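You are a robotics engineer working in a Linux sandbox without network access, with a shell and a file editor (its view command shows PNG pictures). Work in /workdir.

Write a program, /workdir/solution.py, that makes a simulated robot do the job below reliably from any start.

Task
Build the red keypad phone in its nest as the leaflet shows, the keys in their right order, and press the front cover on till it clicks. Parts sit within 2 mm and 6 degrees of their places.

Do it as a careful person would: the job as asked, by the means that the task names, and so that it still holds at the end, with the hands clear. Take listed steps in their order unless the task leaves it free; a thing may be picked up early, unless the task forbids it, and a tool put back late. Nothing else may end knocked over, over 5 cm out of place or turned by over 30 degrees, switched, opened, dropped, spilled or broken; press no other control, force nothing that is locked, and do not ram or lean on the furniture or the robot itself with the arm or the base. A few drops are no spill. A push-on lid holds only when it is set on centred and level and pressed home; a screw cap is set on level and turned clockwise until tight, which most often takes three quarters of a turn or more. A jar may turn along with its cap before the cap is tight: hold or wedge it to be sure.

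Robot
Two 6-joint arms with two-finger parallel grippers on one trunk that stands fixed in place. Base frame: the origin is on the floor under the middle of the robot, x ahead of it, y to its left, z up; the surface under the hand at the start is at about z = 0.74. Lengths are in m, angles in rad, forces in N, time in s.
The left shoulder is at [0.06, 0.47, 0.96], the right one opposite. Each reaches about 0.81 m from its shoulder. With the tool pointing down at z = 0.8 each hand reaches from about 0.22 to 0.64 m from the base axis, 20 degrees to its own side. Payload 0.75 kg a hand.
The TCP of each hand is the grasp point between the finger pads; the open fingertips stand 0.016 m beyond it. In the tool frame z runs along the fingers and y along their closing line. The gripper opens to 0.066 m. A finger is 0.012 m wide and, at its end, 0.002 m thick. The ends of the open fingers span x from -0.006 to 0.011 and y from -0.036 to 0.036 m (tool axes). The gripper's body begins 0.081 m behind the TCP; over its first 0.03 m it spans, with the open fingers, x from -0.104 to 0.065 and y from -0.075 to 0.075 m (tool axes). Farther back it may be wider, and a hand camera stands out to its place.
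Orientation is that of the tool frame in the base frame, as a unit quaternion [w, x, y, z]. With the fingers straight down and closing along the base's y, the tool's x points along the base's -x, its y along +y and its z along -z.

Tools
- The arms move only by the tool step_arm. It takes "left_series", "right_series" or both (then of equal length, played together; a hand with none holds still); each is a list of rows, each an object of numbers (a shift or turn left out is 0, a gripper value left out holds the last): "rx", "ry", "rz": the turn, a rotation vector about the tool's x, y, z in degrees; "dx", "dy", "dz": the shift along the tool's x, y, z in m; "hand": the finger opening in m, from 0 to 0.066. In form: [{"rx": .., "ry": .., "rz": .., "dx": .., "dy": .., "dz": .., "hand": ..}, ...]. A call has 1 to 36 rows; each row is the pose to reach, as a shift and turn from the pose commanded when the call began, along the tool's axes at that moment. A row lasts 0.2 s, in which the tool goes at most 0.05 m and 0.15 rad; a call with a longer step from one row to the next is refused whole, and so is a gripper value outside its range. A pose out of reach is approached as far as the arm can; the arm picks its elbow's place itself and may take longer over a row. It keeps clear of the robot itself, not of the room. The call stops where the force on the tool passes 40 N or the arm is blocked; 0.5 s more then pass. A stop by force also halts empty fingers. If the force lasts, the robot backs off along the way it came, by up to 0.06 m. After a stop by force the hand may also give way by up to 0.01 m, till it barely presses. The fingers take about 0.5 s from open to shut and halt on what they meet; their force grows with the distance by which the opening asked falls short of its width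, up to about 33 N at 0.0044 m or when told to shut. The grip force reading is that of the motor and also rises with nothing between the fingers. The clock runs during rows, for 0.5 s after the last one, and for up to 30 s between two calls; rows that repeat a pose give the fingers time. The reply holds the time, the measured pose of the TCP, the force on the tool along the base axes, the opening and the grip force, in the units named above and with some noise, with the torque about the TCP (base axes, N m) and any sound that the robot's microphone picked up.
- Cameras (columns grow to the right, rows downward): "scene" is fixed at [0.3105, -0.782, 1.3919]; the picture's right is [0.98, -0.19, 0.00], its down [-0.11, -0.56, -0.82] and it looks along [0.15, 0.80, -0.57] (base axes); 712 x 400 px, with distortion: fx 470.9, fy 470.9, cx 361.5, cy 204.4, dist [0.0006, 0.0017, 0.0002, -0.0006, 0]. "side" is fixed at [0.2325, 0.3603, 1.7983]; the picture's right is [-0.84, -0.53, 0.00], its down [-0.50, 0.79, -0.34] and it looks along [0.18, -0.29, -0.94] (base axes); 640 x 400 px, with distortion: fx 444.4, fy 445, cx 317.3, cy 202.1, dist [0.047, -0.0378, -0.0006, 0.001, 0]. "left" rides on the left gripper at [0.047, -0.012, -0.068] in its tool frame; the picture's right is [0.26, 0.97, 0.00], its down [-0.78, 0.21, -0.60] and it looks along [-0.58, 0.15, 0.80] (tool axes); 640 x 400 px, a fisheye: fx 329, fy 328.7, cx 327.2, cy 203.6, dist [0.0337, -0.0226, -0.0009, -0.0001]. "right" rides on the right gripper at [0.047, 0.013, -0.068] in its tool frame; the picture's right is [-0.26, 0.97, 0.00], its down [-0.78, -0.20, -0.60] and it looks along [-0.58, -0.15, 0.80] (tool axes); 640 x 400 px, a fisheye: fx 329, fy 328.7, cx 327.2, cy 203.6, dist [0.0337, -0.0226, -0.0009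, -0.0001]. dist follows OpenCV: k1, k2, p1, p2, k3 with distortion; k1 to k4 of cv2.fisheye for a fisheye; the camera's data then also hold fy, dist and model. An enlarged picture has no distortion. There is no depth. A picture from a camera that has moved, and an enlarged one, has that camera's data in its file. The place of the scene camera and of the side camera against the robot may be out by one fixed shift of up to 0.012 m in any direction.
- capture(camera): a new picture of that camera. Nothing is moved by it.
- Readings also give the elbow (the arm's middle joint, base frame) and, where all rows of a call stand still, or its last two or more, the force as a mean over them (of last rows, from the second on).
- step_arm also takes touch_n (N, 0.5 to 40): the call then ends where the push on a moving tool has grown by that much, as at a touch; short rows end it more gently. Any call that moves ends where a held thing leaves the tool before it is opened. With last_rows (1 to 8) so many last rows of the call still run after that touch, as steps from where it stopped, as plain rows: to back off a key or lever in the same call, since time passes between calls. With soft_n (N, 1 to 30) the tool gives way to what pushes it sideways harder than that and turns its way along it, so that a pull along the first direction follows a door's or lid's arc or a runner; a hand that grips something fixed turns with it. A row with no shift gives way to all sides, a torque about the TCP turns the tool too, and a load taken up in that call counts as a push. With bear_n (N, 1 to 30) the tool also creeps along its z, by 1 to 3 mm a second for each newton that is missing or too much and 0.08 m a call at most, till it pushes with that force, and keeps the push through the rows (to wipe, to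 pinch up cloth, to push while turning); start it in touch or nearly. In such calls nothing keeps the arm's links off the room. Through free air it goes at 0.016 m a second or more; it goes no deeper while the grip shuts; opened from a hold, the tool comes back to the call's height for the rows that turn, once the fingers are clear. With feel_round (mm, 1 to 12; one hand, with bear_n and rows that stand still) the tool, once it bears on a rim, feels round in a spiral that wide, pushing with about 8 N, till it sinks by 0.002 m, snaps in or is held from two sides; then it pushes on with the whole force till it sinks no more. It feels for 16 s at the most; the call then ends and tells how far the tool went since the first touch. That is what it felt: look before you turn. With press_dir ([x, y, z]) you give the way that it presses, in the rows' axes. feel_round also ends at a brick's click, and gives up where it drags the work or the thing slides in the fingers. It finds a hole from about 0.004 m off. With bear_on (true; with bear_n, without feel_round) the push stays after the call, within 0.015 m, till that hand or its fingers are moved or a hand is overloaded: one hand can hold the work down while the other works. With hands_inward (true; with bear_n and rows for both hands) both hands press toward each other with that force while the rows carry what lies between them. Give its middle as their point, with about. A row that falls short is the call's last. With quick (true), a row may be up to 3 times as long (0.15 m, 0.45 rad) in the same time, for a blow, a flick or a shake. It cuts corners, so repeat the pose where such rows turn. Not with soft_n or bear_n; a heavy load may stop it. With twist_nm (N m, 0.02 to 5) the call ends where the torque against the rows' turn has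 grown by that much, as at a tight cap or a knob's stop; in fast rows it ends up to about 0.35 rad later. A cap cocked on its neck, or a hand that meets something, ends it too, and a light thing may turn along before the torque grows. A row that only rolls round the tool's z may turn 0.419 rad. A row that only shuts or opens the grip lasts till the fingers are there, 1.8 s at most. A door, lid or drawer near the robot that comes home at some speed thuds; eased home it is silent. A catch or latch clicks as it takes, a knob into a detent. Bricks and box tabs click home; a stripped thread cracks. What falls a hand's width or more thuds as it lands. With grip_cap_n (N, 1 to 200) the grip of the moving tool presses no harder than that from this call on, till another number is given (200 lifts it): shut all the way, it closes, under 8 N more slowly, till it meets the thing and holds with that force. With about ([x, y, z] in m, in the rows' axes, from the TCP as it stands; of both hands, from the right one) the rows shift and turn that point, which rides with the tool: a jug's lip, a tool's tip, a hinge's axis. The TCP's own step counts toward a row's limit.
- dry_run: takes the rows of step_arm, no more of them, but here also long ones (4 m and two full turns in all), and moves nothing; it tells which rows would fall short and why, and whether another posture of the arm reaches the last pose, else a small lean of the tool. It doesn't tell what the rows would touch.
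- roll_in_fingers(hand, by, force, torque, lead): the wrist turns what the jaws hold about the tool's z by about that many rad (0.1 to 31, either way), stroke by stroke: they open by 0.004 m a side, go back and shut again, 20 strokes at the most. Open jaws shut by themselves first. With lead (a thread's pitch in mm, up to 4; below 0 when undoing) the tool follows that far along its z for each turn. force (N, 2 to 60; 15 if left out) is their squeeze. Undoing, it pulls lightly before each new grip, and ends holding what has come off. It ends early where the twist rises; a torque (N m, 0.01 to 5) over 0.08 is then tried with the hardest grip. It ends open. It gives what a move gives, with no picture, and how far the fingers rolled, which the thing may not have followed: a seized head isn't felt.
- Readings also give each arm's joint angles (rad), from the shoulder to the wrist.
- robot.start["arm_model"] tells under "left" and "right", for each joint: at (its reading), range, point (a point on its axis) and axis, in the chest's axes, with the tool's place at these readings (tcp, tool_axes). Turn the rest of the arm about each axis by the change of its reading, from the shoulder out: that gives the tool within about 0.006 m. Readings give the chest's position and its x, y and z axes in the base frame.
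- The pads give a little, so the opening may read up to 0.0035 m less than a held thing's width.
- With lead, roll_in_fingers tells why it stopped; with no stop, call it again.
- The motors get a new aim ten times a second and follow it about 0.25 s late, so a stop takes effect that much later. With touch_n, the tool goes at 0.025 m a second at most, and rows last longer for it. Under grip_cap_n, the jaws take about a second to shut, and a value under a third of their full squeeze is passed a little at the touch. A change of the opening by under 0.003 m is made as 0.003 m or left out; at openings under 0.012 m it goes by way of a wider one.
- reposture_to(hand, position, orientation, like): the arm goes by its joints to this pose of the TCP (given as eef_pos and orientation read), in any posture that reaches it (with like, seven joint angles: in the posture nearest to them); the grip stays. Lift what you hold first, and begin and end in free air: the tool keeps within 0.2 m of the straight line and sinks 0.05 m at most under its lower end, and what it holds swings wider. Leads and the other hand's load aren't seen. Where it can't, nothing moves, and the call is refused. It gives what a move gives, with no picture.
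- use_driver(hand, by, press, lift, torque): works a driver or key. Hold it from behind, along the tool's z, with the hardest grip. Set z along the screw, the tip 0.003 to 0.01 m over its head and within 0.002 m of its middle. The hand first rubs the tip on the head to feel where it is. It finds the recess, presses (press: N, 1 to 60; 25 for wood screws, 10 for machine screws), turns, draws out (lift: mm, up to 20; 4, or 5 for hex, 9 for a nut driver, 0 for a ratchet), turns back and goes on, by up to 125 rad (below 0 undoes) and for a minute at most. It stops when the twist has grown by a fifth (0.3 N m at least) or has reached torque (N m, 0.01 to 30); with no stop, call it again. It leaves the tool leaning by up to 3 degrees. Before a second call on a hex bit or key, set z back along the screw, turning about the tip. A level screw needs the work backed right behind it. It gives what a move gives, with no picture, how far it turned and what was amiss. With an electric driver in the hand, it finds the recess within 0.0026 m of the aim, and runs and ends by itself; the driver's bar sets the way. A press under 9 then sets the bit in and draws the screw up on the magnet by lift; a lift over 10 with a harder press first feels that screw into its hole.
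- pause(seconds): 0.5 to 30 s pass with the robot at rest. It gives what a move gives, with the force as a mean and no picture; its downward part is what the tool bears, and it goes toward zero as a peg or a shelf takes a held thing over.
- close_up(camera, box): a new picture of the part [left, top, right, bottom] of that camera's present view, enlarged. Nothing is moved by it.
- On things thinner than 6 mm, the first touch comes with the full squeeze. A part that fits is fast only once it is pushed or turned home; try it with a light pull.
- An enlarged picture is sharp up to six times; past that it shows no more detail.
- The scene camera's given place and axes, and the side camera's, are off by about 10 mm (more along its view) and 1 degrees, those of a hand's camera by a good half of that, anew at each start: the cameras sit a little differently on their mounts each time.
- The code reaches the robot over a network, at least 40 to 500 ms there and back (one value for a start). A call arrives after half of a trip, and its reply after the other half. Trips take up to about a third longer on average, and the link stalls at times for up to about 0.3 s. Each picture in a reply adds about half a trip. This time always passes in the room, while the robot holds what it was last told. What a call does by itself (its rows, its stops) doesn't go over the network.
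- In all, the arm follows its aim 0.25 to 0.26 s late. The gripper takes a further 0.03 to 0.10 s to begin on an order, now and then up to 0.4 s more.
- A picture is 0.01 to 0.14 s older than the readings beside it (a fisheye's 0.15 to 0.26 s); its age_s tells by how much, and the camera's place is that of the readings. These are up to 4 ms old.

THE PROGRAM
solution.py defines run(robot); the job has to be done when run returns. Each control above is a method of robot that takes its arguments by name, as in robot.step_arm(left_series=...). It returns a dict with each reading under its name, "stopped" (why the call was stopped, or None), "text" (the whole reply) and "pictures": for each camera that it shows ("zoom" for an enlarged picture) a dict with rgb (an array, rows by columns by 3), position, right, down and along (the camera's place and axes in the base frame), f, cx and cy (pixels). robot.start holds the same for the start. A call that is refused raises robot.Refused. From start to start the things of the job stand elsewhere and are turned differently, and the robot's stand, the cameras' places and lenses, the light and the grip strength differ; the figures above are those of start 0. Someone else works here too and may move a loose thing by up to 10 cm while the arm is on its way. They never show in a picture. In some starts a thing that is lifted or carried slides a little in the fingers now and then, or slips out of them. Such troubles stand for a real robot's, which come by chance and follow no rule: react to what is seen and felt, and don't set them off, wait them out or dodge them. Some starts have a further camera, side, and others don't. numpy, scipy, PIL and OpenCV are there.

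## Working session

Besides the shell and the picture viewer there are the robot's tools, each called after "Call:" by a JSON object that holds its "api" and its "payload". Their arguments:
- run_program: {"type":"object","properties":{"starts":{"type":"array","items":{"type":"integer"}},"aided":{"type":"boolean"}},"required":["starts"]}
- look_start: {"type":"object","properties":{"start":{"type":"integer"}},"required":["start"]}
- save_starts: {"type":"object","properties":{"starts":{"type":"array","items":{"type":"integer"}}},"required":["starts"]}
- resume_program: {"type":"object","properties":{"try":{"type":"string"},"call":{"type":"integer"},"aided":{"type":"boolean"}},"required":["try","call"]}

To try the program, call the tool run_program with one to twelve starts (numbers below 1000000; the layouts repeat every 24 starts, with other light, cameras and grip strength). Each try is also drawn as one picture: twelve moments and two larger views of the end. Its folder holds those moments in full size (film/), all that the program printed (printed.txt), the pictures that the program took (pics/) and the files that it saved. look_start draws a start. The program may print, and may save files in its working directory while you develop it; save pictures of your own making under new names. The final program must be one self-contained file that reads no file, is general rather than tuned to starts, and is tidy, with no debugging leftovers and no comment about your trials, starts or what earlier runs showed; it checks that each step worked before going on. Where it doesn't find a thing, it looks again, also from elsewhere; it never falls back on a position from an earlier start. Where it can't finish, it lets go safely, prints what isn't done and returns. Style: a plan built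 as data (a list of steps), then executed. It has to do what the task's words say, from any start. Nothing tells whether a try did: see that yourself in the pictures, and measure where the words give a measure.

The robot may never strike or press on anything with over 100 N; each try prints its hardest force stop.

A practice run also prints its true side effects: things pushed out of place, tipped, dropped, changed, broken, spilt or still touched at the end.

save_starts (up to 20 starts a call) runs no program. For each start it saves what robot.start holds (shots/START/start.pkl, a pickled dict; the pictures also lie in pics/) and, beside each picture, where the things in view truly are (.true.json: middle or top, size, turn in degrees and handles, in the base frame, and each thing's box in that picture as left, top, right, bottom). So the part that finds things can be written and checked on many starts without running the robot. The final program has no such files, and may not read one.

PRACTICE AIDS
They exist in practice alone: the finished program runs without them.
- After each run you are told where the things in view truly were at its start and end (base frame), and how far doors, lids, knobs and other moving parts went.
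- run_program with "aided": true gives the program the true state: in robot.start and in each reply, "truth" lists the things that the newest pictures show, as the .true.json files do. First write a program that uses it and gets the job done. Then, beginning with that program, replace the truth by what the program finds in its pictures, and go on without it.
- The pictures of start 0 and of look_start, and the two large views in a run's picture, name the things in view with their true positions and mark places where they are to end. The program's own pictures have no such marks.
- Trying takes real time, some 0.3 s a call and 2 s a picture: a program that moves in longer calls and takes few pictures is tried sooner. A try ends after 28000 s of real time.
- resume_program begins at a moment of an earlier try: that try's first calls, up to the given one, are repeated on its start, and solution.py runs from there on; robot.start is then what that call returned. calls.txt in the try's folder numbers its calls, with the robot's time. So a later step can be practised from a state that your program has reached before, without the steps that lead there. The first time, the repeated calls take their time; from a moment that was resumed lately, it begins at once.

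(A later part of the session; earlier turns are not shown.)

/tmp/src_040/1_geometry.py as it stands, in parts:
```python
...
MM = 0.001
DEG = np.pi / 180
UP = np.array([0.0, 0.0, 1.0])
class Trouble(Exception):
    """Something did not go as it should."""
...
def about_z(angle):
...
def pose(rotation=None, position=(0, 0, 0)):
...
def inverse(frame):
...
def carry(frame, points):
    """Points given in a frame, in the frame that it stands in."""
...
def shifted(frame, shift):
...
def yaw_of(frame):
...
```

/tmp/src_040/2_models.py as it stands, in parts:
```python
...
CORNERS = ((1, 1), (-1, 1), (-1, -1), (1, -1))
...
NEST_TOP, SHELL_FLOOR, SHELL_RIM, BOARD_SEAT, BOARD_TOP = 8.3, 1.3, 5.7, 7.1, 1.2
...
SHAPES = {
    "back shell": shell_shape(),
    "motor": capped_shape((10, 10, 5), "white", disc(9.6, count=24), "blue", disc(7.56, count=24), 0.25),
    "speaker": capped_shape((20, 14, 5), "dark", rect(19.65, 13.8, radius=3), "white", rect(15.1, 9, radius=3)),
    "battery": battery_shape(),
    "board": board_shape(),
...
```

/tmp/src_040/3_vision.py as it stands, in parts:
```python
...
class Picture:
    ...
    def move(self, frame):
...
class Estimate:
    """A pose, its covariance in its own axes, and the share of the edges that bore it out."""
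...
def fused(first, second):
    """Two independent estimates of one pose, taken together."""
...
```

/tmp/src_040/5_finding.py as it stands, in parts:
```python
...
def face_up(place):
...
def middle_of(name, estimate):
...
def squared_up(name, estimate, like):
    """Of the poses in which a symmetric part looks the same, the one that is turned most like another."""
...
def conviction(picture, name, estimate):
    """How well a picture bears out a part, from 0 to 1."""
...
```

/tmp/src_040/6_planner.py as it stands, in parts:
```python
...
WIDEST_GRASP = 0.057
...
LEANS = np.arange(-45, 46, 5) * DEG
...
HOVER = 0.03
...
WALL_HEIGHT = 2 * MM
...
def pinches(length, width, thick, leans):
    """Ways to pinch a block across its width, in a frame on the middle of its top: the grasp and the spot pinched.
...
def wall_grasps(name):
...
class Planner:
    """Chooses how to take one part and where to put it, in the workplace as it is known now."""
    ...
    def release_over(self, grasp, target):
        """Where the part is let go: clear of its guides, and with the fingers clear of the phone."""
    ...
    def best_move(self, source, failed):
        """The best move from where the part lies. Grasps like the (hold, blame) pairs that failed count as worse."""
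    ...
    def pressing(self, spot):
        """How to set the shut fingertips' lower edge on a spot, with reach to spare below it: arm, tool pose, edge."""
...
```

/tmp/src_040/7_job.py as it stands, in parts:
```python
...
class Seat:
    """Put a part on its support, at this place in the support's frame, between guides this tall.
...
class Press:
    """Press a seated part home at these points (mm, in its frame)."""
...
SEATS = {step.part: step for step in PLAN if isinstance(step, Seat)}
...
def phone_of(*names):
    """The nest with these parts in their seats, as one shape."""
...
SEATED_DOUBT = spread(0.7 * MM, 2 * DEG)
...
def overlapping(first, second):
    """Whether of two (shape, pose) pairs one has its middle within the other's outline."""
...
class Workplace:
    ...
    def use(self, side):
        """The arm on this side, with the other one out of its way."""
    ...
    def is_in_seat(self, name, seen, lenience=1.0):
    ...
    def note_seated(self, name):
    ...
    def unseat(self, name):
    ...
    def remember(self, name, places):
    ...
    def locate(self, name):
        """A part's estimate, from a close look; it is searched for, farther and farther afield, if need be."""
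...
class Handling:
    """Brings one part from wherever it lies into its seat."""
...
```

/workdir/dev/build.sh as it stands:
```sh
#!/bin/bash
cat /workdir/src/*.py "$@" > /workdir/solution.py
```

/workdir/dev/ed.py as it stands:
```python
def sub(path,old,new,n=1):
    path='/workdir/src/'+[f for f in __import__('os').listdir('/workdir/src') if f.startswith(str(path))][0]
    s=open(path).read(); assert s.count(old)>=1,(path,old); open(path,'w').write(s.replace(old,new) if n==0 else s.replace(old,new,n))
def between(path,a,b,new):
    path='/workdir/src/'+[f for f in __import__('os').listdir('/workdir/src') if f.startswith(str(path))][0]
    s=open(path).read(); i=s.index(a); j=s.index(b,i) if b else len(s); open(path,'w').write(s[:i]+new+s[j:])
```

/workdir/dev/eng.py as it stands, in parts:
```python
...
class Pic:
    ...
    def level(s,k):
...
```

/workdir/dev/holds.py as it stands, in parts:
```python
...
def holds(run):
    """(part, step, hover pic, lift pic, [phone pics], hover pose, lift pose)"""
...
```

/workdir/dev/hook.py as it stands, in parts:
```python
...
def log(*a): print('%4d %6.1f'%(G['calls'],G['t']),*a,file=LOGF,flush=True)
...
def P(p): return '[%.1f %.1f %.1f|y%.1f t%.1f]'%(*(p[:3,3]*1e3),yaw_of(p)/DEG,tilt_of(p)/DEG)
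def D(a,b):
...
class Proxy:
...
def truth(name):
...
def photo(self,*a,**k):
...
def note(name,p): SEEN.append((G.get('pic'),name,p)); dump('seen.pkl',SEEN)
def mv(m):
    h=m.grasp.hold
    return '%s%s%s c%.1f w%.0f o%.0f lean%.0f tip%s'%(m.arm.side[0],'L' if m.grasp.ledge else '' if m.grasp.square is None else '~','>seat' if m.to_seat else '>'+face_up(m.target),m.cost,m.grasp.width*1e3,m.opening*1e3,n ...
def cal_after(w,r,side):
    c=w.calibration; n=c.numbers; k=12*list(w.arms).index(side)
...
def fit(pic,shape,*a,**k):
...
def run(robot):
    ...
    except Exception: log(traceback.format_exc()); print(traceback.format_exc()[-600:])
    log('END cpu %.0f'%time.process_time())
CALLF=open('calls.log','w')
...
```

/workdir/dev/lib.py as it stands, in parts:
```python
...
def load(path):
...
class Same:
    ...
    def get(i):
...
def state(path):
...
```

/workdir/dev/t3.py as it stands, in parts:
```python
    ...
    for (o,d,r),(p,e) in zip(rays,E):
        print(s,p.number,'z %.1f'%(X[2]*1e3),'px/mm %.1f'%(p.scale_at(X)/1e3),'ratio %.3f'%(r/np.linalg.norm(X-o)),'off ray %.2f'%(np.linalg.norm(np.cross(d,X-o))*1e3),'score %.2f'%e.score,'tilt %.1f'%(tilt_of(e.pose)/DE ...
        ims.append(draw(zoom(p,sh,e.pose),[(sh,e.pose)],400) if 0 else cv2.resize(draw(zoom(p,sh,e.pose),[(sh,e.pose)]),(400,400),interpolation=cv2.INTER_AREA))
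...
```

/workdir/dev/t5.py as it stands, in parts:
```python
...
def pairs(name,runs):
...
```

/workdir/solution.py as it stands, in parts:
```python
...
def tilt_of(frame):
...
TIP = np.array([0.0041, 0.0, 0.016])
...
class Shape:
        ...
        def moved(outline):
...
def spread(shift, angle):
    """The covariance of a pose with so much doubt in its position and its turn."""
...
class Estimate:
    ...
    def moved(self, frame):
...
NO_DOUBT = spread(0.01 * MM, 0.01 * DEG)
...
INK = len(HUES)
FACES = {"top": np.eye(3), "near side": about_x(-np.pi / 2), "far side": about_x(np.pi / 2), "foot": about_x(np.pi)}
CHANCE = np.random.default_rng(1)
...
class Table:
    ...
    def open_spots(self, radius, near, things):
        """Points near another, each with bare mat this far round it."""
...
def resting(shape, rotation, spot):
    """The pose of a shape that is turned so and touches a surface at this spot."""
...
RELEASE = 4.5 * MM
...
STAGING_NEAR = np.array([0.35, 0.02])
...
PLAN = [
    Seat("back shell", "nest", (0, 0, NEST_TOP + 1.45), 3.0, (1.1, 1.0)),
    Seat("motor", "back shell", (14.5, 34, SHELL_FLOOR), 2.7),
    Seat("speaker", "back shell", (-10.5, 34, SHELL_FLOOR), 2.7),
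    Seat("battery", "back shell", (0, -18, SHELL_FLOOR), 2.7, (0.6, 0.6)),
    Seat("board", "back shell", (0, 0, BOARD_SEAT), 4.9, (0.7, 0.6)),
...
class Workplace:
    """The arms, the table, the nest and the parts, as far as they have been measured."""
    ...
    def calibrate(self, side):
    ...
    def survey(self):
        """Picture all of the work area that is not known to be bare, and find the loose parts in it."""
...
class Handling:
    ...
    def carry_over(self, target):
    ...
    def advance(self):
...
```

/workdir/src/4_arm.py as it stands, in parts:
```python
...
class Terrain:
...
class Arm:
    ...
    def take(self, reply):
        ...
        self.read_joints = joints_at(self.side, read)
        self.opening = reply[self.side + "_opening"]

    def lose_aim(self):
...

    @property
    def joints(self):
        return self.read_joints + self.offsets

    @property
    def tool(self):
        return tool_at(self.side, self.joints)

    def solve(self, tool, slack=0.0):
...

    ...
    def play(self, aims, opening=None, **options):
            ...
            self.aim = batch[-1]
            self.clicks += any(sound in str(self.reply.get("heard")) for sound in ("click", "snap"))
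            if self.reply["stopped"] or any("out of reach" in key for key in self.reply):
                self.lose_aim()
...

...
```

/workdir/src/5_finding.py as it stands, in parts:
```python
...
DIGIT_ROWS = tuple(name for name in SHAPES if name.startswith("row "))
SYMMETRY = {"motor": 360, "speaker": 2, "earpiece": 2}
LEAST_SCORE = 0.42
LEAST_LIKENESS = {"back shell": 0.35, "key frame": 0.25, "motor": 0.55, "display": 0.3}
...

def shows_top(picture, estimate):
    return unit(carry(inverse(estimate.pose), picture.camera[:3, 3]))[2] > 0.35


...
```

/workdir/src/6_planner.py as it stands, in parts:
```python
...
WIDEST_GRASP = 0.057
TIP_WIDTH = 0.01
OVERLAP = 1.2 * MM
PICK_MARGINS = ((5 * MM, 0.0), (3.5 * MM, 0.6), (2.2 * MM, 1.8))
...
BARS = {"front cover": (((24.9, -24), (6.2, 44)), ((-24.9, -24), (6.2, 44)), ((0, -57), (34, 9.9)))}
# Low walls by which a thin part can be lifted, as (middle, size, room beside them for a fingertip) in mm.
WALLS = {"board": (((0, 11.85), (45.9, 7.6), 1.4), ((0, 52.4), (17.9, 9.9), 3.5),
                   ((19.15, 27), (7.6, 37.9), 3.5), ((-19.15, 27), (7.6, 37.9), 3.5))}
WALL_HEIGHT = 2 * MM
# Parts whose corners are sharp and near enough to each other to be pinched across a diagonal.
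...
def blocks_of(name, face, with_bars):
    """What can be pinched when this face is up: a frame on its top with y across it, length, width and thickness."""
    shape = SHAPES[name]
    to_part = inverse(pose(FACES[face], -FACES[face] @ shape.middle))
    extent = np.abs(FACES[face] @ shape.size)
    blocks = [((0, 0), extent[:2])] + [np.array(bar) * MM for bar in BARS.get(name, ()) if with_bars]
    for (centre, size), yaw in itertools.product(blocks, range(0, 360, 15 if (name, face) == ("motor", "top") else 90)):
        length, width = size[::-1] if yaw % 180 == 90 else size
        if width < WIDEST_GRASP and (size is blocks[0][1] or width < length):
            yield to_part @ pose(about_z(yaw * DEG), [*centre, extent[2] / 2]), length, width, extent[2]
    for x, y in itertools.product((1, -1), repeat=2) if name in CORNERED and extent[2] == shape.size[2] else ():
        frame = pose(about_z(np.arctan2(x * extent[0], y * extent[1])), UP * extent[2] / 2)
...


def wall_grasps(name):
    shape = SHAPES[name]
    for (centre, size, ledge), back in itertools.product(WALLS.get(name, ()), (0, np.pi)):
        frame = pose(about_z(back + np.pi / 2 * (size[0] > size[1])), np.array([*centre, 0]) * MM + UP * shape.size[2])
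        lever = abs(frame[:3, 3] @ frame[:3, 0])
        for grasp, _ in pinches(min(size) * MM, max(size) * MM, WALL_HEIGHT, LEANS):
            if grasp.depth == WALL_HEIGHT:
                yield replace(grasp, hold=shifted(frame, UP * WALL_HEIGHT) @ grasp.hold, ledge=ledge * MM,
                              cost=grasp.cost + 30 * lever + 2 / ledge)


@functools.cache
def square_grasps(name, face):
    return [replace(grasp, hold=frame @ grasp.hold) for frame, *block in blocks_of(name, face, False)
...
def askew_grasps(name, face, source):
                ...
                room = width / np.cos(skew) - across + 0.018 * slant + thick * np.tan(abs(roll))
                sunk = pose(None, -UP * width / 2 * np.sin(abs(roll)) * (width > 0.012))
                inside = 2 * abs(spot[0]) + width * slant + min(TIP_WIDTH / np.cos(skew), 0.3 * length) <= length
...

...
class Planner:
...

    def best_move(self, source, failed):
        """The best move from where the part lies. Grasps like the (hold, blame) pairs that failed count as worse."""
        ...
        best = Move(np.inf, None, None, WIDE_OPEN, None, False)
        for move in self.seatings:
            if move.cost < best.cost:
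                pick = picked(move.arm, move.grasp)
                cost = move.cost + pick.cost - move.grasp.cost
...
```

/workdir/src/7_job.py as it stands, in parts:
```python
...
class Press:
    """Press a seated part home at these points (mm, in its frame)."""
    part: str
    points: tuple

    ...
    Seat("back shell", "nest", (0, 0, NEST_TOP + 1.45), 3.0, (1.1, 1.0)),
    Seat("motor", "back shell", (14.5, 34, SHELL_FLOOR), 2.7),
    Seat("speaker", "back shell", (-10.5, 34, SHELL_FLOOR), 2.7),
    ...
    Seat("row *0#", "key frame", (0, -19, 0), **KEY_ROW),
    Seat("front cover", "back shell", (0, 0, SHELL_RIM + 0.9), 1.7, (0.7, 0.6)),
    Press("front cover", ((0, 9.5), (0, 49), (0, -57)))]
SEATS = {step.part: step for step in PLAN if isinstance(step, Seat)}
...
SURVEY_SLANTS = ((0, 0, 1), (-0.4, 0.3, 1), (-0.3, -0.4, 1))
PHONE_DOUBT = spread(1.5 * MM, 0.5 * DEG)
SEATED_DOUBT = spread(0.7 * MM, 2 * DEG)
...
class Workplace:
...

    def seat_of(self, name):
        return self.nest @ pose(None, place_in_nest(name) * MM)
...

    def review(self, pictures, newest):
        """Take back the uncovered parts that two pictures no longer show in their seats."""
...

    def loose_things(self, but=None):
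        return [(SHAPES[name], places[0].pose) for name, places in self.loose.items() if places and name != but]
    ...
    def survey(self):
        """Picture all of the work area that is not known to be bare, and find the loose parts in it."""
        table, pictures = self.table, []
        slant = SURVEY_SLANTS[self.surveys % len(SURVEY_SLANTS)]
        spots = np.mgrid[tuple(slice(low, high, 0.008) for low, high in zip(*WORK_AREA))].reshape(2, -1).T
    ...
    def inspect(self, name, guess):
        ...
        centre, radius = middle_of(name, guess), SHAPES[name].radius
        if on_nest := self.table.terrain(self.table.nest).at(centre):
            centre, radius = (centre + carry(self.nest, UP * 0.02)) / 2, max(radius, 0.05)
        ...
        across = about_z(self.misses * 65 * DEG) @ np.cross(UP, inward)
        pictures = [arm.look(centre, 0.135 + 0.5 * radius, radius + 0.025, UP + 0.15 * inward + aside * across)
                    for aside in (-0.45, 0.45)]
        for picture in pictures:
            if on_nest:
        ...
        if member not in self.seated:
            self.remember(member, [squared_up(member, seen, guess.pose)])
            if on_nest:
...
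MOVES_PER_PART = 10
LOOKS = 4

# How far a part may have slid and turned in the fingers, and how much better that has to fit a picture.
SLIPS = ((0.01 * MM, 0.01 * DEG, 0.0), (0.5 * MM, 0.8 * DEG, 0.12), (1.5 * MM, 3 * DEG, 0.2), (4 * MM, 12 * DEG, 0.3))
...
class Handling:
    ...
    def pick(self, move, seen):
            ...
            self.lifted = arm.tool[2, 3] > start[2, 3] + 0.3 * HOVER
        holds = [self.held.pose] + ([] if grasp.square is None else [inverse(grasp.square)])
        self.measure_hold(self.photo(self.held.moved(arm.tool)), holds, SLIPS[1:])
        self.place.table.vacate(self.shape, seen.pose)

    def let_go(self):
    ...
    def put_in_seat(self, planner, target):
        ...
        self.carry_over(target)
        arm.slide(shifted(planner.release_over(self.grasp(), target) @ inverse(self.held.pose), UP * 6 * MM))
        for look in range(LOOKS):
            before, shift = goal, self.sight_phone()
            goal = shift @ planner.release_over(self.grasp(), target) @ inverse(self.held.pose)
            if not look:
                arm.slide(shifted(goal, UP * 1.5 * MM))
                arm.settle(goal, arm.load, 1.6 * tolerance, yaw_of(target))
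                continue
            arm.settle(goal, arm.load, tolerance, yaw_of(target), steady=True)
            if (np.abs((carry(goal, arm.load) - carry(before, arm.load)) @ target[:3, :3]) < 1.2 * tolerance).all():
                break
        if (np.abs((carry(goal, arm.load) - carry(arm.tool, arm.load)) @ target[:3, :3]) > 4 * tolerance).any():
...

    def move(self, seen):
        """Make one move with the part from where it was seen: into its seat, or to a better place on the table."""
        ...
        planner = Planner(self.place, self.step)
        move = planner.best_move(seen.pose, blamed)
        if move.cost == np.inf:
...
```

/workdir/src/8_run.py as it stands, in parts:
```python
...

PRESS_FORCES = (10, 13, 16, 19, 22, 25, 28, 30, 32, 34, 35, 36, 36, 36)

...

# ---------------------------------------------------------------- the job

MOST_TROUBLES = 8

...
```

```bash
cd /workdir/dev; cp -r ../src /tmp/src_042; cat > e1.py <<'E'
from ed import *
# staged descent, lower motor release
sub(7,'''            if not look:
                arm.slide(shifted(goal, UP * 1.5 * MM))
                arm.settle(goal, arm.load, 1.6 * tolerance, yaw_of(target))
                continue
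''','''            if not look:
                above = shifted(goal, UP * (LINING_UP - min(self.step.gap, 0)) * MM)
                arm.slide(above)
                for stage in (above, goal):
                    arm.settle(stage, arm.load, 1.6 * tolerance, yaw_of(target))
                continue
''')
sub(7,'''LOOKS = 4
''','''LOOKS = 4
LINING_UP = 3.0
''')
sub(7,'''        arm.slide(shifted(planner.release_over(self.grasp(), target) @ inverse(self.held.pose), UP * 6 * MM))
''','''        arm.slide(shifted(planner.release_over(self.grasp(), target) @ inverse(self.held.pose), UP * 7 * MM))
''')
sub(7,'''Seat("motor", "back shell", (14.5, 34, SHELL_FLOOR), 2.7),''','''Seat("motor", "back shell", (14.5, 34, SHELL_FLOOR), 2.7, gap=-0.8),''')
sub(7,'''1.7, (0.7, 0.6)),
    Press("front cover", ((0, 9.5), (0, 49), (0, -57)))]''','''1.7, (0.7, 0.6), 1.5),
    Press("front cover", (0, 9.5))]''')
sub(7,'''    """Press a seated part home at these points (mm, in its frame)."""
    part: str
    points: tuple''','''    """Press a seated part home at this point (mm, in its frame)."""
    part: str
    point: tuple''')
# pressing
between(8,'PRESS_FORCES','# ---------------------------------------------------------------- the job','''PRESS_FORCES = (10, 13, 16, 19, 22, 25, 28, 30)


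def press(place, step):
    """Press a seated part harder and harder till it clicks."""
    shape, seat = SHAPES[step.part], place.seat_of(step.part)
    spot = carry(seat, np.append(np.array(step.point) * MM, shape.size[2]))
    arm, tool, edge = Planner(place, SEATS[step.part]).pressing(spot)
    place.use(arm.side).go(arm.solve(shifted(tool, UP * HOVER)), WIDE_OPEN)
    picture = arm.photo(spot, shape.radius)
    seen = fit(picture, shape, Estimate(seat, PHONE_DOUBT), [(place.phone, place.nest)])
    if conviction(picture, step.part, seen) <= 0:
        return
    arm.grip(0.0)
    arm.land(seen.pose @ inverse(seat) @ tool, edge[None], 0.8 * MM)
    touching, asked, felt = arm.joints, np.zeros(3), UP * 4.0
    with contextlib.suppress(Stopped):
        for force in PRESS_FORCES:
            asked += (UP * force - felt) * (0.2, 0.2, 0.9)
            felt = arm.push(touching, edge, asked)
            if place.has_clicked:
                break
        for share in (0.6, 0.3):
            arm.push(touching, edge, share * asked)
    arm.push(touching, edge, np.zeros(3))
    arm.swing(edge, 8 * MM)
    arm.slide(shifted(arm.tool, UP * HOVER))


def press_home(place, step):
    """Press a part home. If it does not click and stay, take it off and look whether all is in place beneath it."""
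    if not place.has_clicked:
        press(place, step)
    if place.has_clicked:
        place.pressed.append(step.part)
        return
    place.unseat(step.part)
    seen = place.locate(step.part)
    while place.is_on_nest(middle_of(step.part, seen)):
        Handling(place, SEATS[step.part]).move(seen, may_seat=False)
        seen = place.locate(step.part)
    place.recheck()


''')
sub(8,'MOST_TROUBLES = 8','MOST_TROUBLES = 4')
sub(7,'''    def seat_of(self, name):''','''    @property
    def has_clicked(self):
        return sum(arm.clicks for arm in self.arms.values()) > 0

    def is_on_nest(self, point):
        return self.table.terrain(self.table.nest).at(point)

    def seat_of(self, name):''')
sub(7,'''on_nest := self.table.terrain(self.table.nest).at(centre):''','''on_nest := self.is_on_nest(centre):''')
between(7,'    def review(self','    def loose_things','''    def uncovered(self, *newest):
        """The seated parts that have neither a later one on them nor one of these (shape, pose) pairs."""
        things = [(SHAPES[name], self.seat_of(name)) for name in self.seated] + list(newest)
        return [name for number, name in enumerate(self.seated)
                if not any(overlapping(things[number], later) for later in things[number + 1:])]

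    def review(self, pictures, newest):
        """Take back the uncovered parts that two pictures no longer show in their seats."""
        for name in self.uncovered(newest):
            guess = Estimate(self.seat_of(name), SEATED_DOUBT)
            behind = [(phone_of(*(other for other in self.seated if other != name)), self.nest), newest]
            sightings = [fit(picture, SHAPES[name], guess, behind) for picture in pictures]
            sure = max(conviction(picture, name, seen) for picture, seen in zip(pictures, sightings))
            if sure <= 0 or not self.is_in_seat(name, fused(*sightings), 1.25):
                self.unseat(name)

    def recheck(self):
        """Take back each uncovered part that a close look of its own does not show in its seat."""
        for name in self.uncovered():
            if name in self.seated:
                self.unseat(name)
                if self.is_in_seat(name, self.locate(name)):
                    self.note_seated(name)

''')
sub(7,'''    def move(self, seen):''','''    def move(self, seen, may_seat=True):''')
sub(7,'planner.best_move(seen.pose, blamed)','planner.best_move(seen.pose, blamed, may_seat)')
sub(6,'def best_move(self, source, failed):','def best_move(self, source, failed, may_seat):')
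sub(6,'''        for move in self.seatings:
            if move.cost < best.cost:
                pick''','''        for move in self.seatings if may_seat else ():
            if move.cost < best.cost:
                pick''')
sub(4,'''            self.clicks += any(sound in str(self.reply.get("heard")) for sound in ("click", "snap"))
''','')
sub(4,'''        self.opening = reply[self.side + "_opening"]
''','''        self.opening, heard = reply[self.side + "_opening"], str(reply.get("heard"))
        self.clicks += ("click" in heard or "snap" in heard) - ("pop" in heard)
''')
# caps
sub(7,'''        table, pictures = self.table, []
''','''        if self.surveys >= MOST_SURVEYS:
            raise Trouble("the table has been searched in vain")
        table, pictures = self.table, []
''')
sub(7,'''PHONE_DOUBT =''','''MOST_SURVEYS = 5
PHONE_DOUBT =''')
# walls
between(6,'# Low walls','WALL_HEIGHT','''# Low walls by which a thin part can be lifted, as (middle, width and length pinched, the width's bearing in degrees,
# room beside them for a fingertip) in mm.
WALLS = {"board": [((0, 11.85), 45.9, 7.6, 0, 1.4), ((0, 52.4), 17.9, 9.9, 0, 3.5),
                   *(((a * 19.15, 27), 37.9, 7.6, 90, 3.5) for a in (1, -1)),
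                   *(((a * 19.15, 27 + b * 15.15), 10.4, 0, -45 * a * b, 3.5) for a, b in CORNERS)]}
''')
between(6,'def wall_grasps','@functools.cache\ndef square_grasps','''def wall_grasps(name):
    shape = SHAPES[name]
    for (centre, width, length, bearing, ledge), side in itertools.product(WALLS.get(name, ()), (90, -90)):
        frame = pose(about_z((bearing + side) * DEG), np.array([*centre, 0]) * MM + UP * (shape.size[2] + WALL_HEIGHT))
        lever = abs(frame[:2, 3] @ frame[:2, 0])
        for grasp, _ in pinches(length * MM, width * MM, WALL_HEIGHT, LEANS):
            if grasp.depth == WALL_HEIGHT:
                yield replace(grasp, hold=frame @ grasp.hold, ledge=ledge * MM, cost=grasp.cost + 30 * lever + 2 / ledge)


''')
# the motor on its rim
sub(6,'''    for (centre, size), yaw in itertools.product(blocks, range(0, 360, 15 if (name, face) == ("motor", "top") else 90)):
        length, width = size[::-1] if yaw % 180 == 90 else size
        if width < WIDEST_GRASP and (size is blocks[0][1] or width < length):
            yield to_part @ pose(about_z(yaw * DEG), [*centre, extent[2] / 2]), length, width, extent[2]
''','''    for (centre, size), yaw in itertools.product(blocks, range(0, 360, 15 if name in ROUND and face == "top" else 90)):
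        length, width = size[::-1] if yaw % 180 == 90 else size
        thick = extent[2] / 2 + 0.8 * MM if name in ROUND and width > length else extent[2]
        if width < WIDEST_GRASP and (size is blocks[0][1] or width < length):
            yield to_part @ pose(about_z(yaw * DEG), [*centre, thick - extent[2] / 2]), length, width, thick
''')
sub(6,'''    """What can be pinched when this face is up: a frame on its top with y across it, length, width and thickness."""
''','''    """What can be pinched when this face is up: a frame on its top with y across it, length, width and thickness.

    Across a round part that stands on its rim, only the lower half counts.
    """
''')
sub(5,'''SYMMETRY = {"motor": 360, "speaker": 2, "earpiece": 2}
''','''ROUND = ("motor",)
SYMMETRY = {"motor": 360, "speaker": 2, "earpiece": 2}
''')
sub(5,'''def shows_top(''','''def on_a_face(name, estimate):
    """The same estimate, but a round part that stands on its rim is spun till its x axis is level."""
    x, y, z = estimate.pose[2, :3]
    if name not in ROUND or abs(z) > 0.7:
        return estimate
    return squared_up(name, estimate, estimate.pose @ pose(about_z(np.arctan2(-x, y))))


def shows_top(''')
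sub(7,'''            self.remember(member, [squared_up(member, seen, guess.pose)])''','''            self.remember(member, [on_a_face(member, squared_up(member, seen, guess.pose))])''')
sub(7,'''        pictures = [arm.look(centre, 0.135 + 0.5 * radius, radius + 0.025, UP + 0.15 * inward + aside * across)
                    for aside in (-0.45, 0.45)]
''','''        toward = UP + 0.15 * inward + (name in ROUND) * 0.7 * (-1) ** self.misses * guess.pose[:3, 2] * (1, 1, 0)
        pictures = [arm.look(centre, 0.135 + 0.5 * radius, radius + 0.025, toward + aside * across)
                    for aside in (-0.45, 0.45)]
''')
sub(7,'''        holds = [self.held.pose] + ([] if grasp.square is None else [inverse(grasp.square)])
''','''        holds = [self.held.pose] + ([] if grasp.square is None else [inverse(grasp.square)])
        if grasp.width < NARROW and grasp.room > 4 * MM and self.width < grasp.width + 0.2 * grasp.room:
            del holds[0]
''')
sub(6,'''TIP_WIDTH = 0.01
''','''NARROW = 0.012
TIP_WIDTH = 0.01
''')
sub(6,'(width > 0.012))','(width > NARROW))')
E
python e1.py; export OMP_NUM_THREADS=1 OPENBLAS_NUM_THREADS=1; ./build.sh; python unused.py; cat > p9.py <<'E'
from lib import *
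src=open('hook.py').read(); exec(src[src.index('def mv(m)'):src.index('def cal_after')])
w=state('040_start40/state_4.pkl'); S=pickle.load(open('/workdir/runs/040_start40/seen.pkl','rb'))
q=[q for j,n,q in S if n=='board'][-1]; print(P(q))
for yaw in (-53,-20,10,40,-90,-120):
  p=pose(about_z(yaw*DEG),q[:3,3]); w.remember('board',[Estimate(p,SEATED_DOUBT)])
  t=time.time(); m=Planner(w,SEATS['board']).best_move(p,[],True); print(yaw,mv(m) if m.arm else None,'%.0f s'%(time.time()-t),flush=True)
w=state('040_start36/state_1.pkl'); S=pickle.load(open('/workdir/runs/040_start36/seen.pkl','rb'))
q=[q for j,n,q in S if n=='motor' and j==58][0]
for yaw in range(0,360,40):
  p=pose(about_z(yaw*DEG)@q[:3,:3],(0,0,0)); p[:3,3]=carry(q,SHAPES['motor'].middle)-p[:3,:3]@SHAPES['motor'].middle
  e=on_a_face('motor',Estimate(p,SEATED_DOUBT)); w.remember('motor',[e])
  t=time.time(); m=Planner(w,SEATS['motor']).best_move(e.pose,[],True); print(yaw,face_up(e.pose),mv(m) if m.arm else None,'%.0f s'%(time.time()-t),flush=True)
E
timeout 550 python p9.py
```

```text
once: []
long: [(1763, 121)] 2612
[755.6 307.8 741.1|y-52.4 t0.4]
-53 lL>top c36.2 w10 o17 lean-40 tip[-16.72  14.28   4.41] tool tilt 40 [350.0 90.0 740.5|y-30.0 t0.0] 1 s
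-20 lL>seat c12.7 w38 o45 lean35 tip[-16.48  27.     4.07] tool tilt 35 [530.5 32.5 757.4|y-89.1 t0.0] 0 s
10 lL>seat c18.8 w38 o45 lean35 tip[-16.48  27.     4.07] tool tilt 35 [530.5 32.5 757.4|y-89.1 t0.0] 1 s
40 lL>top c30.8 w18 o25 lean-35 tip[ 0.   49.73  4.07] tool tilt 35 [350.0 90.0 740.5|y-60.0 t0.0] 1 s
-90 l>seat c98.5 w50 o60 lean-25 tip[ -0.   -47.76   2.11] tool tilt 25 [530.5 32.5 757.4|y-89.1 t0.0] 1 s
-120 l>seat c86.2 w50 o60 lean-30 tip[ -0.   -34.96   2.5 ] tool tilt 30 [530.5 32.5 757.4|y-89.1 t0.0] 1 s
0 far side l~>top c24.4 w5 o22 lean-1 tip[-0.81  3.23  2.49] tool tilt 37 [350.0 21.3 742.6|y0.0 t30.0] 6 s
40 far side l~>top c21.3 w10 o23 lean-50 tip[-0.15 -0.56  1.41] tool tilt 22 [350.0 21.3 742.6|y0.0 t30.0] 5 s
80 far side l>top c20.1 w10 o20 lean-50 tip[0.   0.31 0.87] tool tilt 20 [350.0 21.3 742.6|y0.0 t30.0] 4 s
120 far side l~>top c23.5 w5 o22 lean3 tip[-0.01  2.65  2.45] tool tilt 39 [351.1 20.6 742.6|y-60.0 t30.0] 6 s
160 far side r>top c21.8 w10 o20 lean50 tip[0.   0.31 0.87] tool tilt 35 [350.3 19.4 741.4|y-150.0 t15.0] 5 s
200 far side r~>top c24.6 w5 o23 lean-11 tip[0.83 3.3  2.3 ] tool tilt 39 [350.0 18.8 742.6|y180.0 t30.0] 5 s
240 far side r~>top c28.6 w5 o23 lean-2 tip[1.7  4.54 2.43] tool tilt 46 [349.4 18.9 742.6|y150.0 t30.0] 6 s
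280 far side l>far side c42.3 w10 o20 lean50 tip[-0.    0.31  4.13] tool tilt 40 [351.2 22.2 745.1|y-30.0 t90.0] 6 s
320 far side l>far side c35.6 w5 o15 lean0 tip[0.   1.87 2.5 ] tool tilt 46 [318.9 61.8 744.3|y30.0 t57.4] 7 s
```

```bash
cd /workdir/dev; export OMP_NUM_THREADS=1 OPENBLAS_NUM_THREADS=1; python - <<'E'
from ed import *
sub(6,'''                yield replace(grasp, hold=frame @ grasp.hold, ledge=ledge * MM, cost=grasp.cost + 30 * lever + 2 / ledge)
''','''                yield replace(grasp, hold=frame @ grasp.hold, ledge=ledge * MM,
                              cost=grasp.cost + 30 * lever + 2 / ledge)
''')
E
sed -i 's/lambda s,r,\*a:log(. plan/lambda s,r,*a,**k:log('"'"' plan/' hook.py; grep -n "best_move" hook.py | cut -c1-120
cat > x10.py <<'E'
LUCK=np.random.default_rng(int.from_bytes(os.urandom(4),'little')); MODE={'kick':False,'force':None}
MOVES_PER_PART=7; MOST_SURVEYS=2
_let=Handling.let_go
def let_go(h):
    a=h.arm
    if h.name=='motor' and h.lifted and h.held is not None and MODE['soft']:
        a.grip(0.0,grip_cap_n=2)
    if h.name=='motor' and h.lifted and h.held is not None:
        log('  RELEASE soft',MODE['soft'],'off',D(h.place.seat_of('motor'),a.tool@h.held.pose),'open %.1f'%(a.opening*1e3))
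    _let(h)
Handling.let_go=let_go
_table=Handling.put_on_table
def put_on_table(h,planner,target):
    if not MODE['kick'] or tilt_of(target)>5*DEG: return _table(h,planner,target)
    MODE['kick']=False; a=h.arm
    h.carry_over(target); goal=shifted(target@inverse(h.held.pose),UP*3.7*MM)
    a.slide(goal); a.settle(goal,a.load,np.array([2,2,0.7])*MM,steady=True)
    def look():
        g=h.held.moved(a.tool); return h.photo(g),g
    p,g=look(); s0=fit(p,h.shape,Estimate(g.pose,spread(1*MM,3*DEG)),(),NO_DOUBT); tool0=a.tool
    if MODE['soft']: a.grip(0.0,grip_cap_n=2)
    o=a.opening; a.grip(h.width+RELEASE); tool1=a.tool
    p,g=look(); low=shifted(s0.pose,UP*(target[2,3]-s0.pose[2,3]))
    s1=fit(p,h.shape,Estimate(low,spread(np.array([2,2,0.3])*MM,np.array([2,2,2])*DEG)),(),NO_DOUBT)
    d=tool0[:3,:3].T@((s1.pose[:3,3]-s0.pose[:3,3]-(carry(tool1,TIP)-carry(tool0,TIP)))*(1,1,0))
    log('  KICK soft',MODE['soft'],'open %.1f'%(o*1e3),'drop %.1f'%((s0.pose[2,3]-target[2,3])*1e3),'along %.2f across %.2f'%(np.hypot(d[0],d[2])*np.sign(d[0])*1e3,d[1]*1e3),'scores %.2f %.2f'%(s0.score,s1.score),'tilt %.1f'%(tilt_of(s0.pose)/DEG),'pic',G['pic'],truth('motor'))
    h.lifted=False; _let(h)
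Handling.put_on_table=put_on_table
_stag=Planner.stagings.func
def stagings(pl):
    if not hasattr(pl,'_st'):
        if MODE['force']:
            spots=[pl.seat[:3,3]] if MODE['force']=='pocket' else pl.place.table.open_spots(0.04,STAGING_NEAR+LUCK.uniform(-0.03,0.08,2),pl.others)
            pl._st=sorted([(5+LUCK.uniform(0,3),resting(pl.shape,about_z(y*DEG)@FACES[f],s)) for s in spots for y in range(0,360,30) for f in('near side','far side')],key=lambda o:o[0])
        else: pl._st=_stag(pl)
    return pl._st
Planner.stagings=property(stagings)
def run(robot):
    robot=Proxy(robot)
    try:
        w=Workplace(robot)
        for s in w.arms: w.calibrate(s)
        w.survey()
        forced=LUCK.random()<0.4; log('MODE forced',forced); k=0
        while G['t']<1350:
            MODE['soft']=bool(k%2) ; k+=1
            while 'motor' not in w.seated and G['t']<1500:
                step=next(s for s in PLAN if s.part not in w.seated)
                log('=====',PLAN.index(step),step.part,'('); Handling(w,step).advance()
            if G['t']>1350: break
            w.blamed['motor'][:]=w.blamed['motor'][-1:]; w.blamed['motor'][0]=(w.blamed['motor'][0][0],0.0)
            seen=Estimate(w.seat_of('motor'),SEATED_DOUBT); w.unseat('motor')
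            MODE['kick']=not forced; MODE['force']=forced and ('pocket','table')[k%2]; log('===== out',MODE)
            Handling(w,SEATS['motor']).move(seen,False); MODE['kick']=False; MODE['force']=None
    except Trouble as e: log('RESULT',e)
    except Exception: log(traceback.format_exc()); print(traceback.format_exc()[-600:])
    log('END cpu %.0f'%time.process_time())
E
./build.sh hook.py x10.py; python -c "import ast;ast.parse(open('../solution.py').read())"
```

```text
61:wrap(Planner,'best_move',lambda s,r,*a,**k:log(' plan',mv(r) if r.arm else 'none>drag c99 w0 o0 lean0 tip[0 0 0]','cp
```

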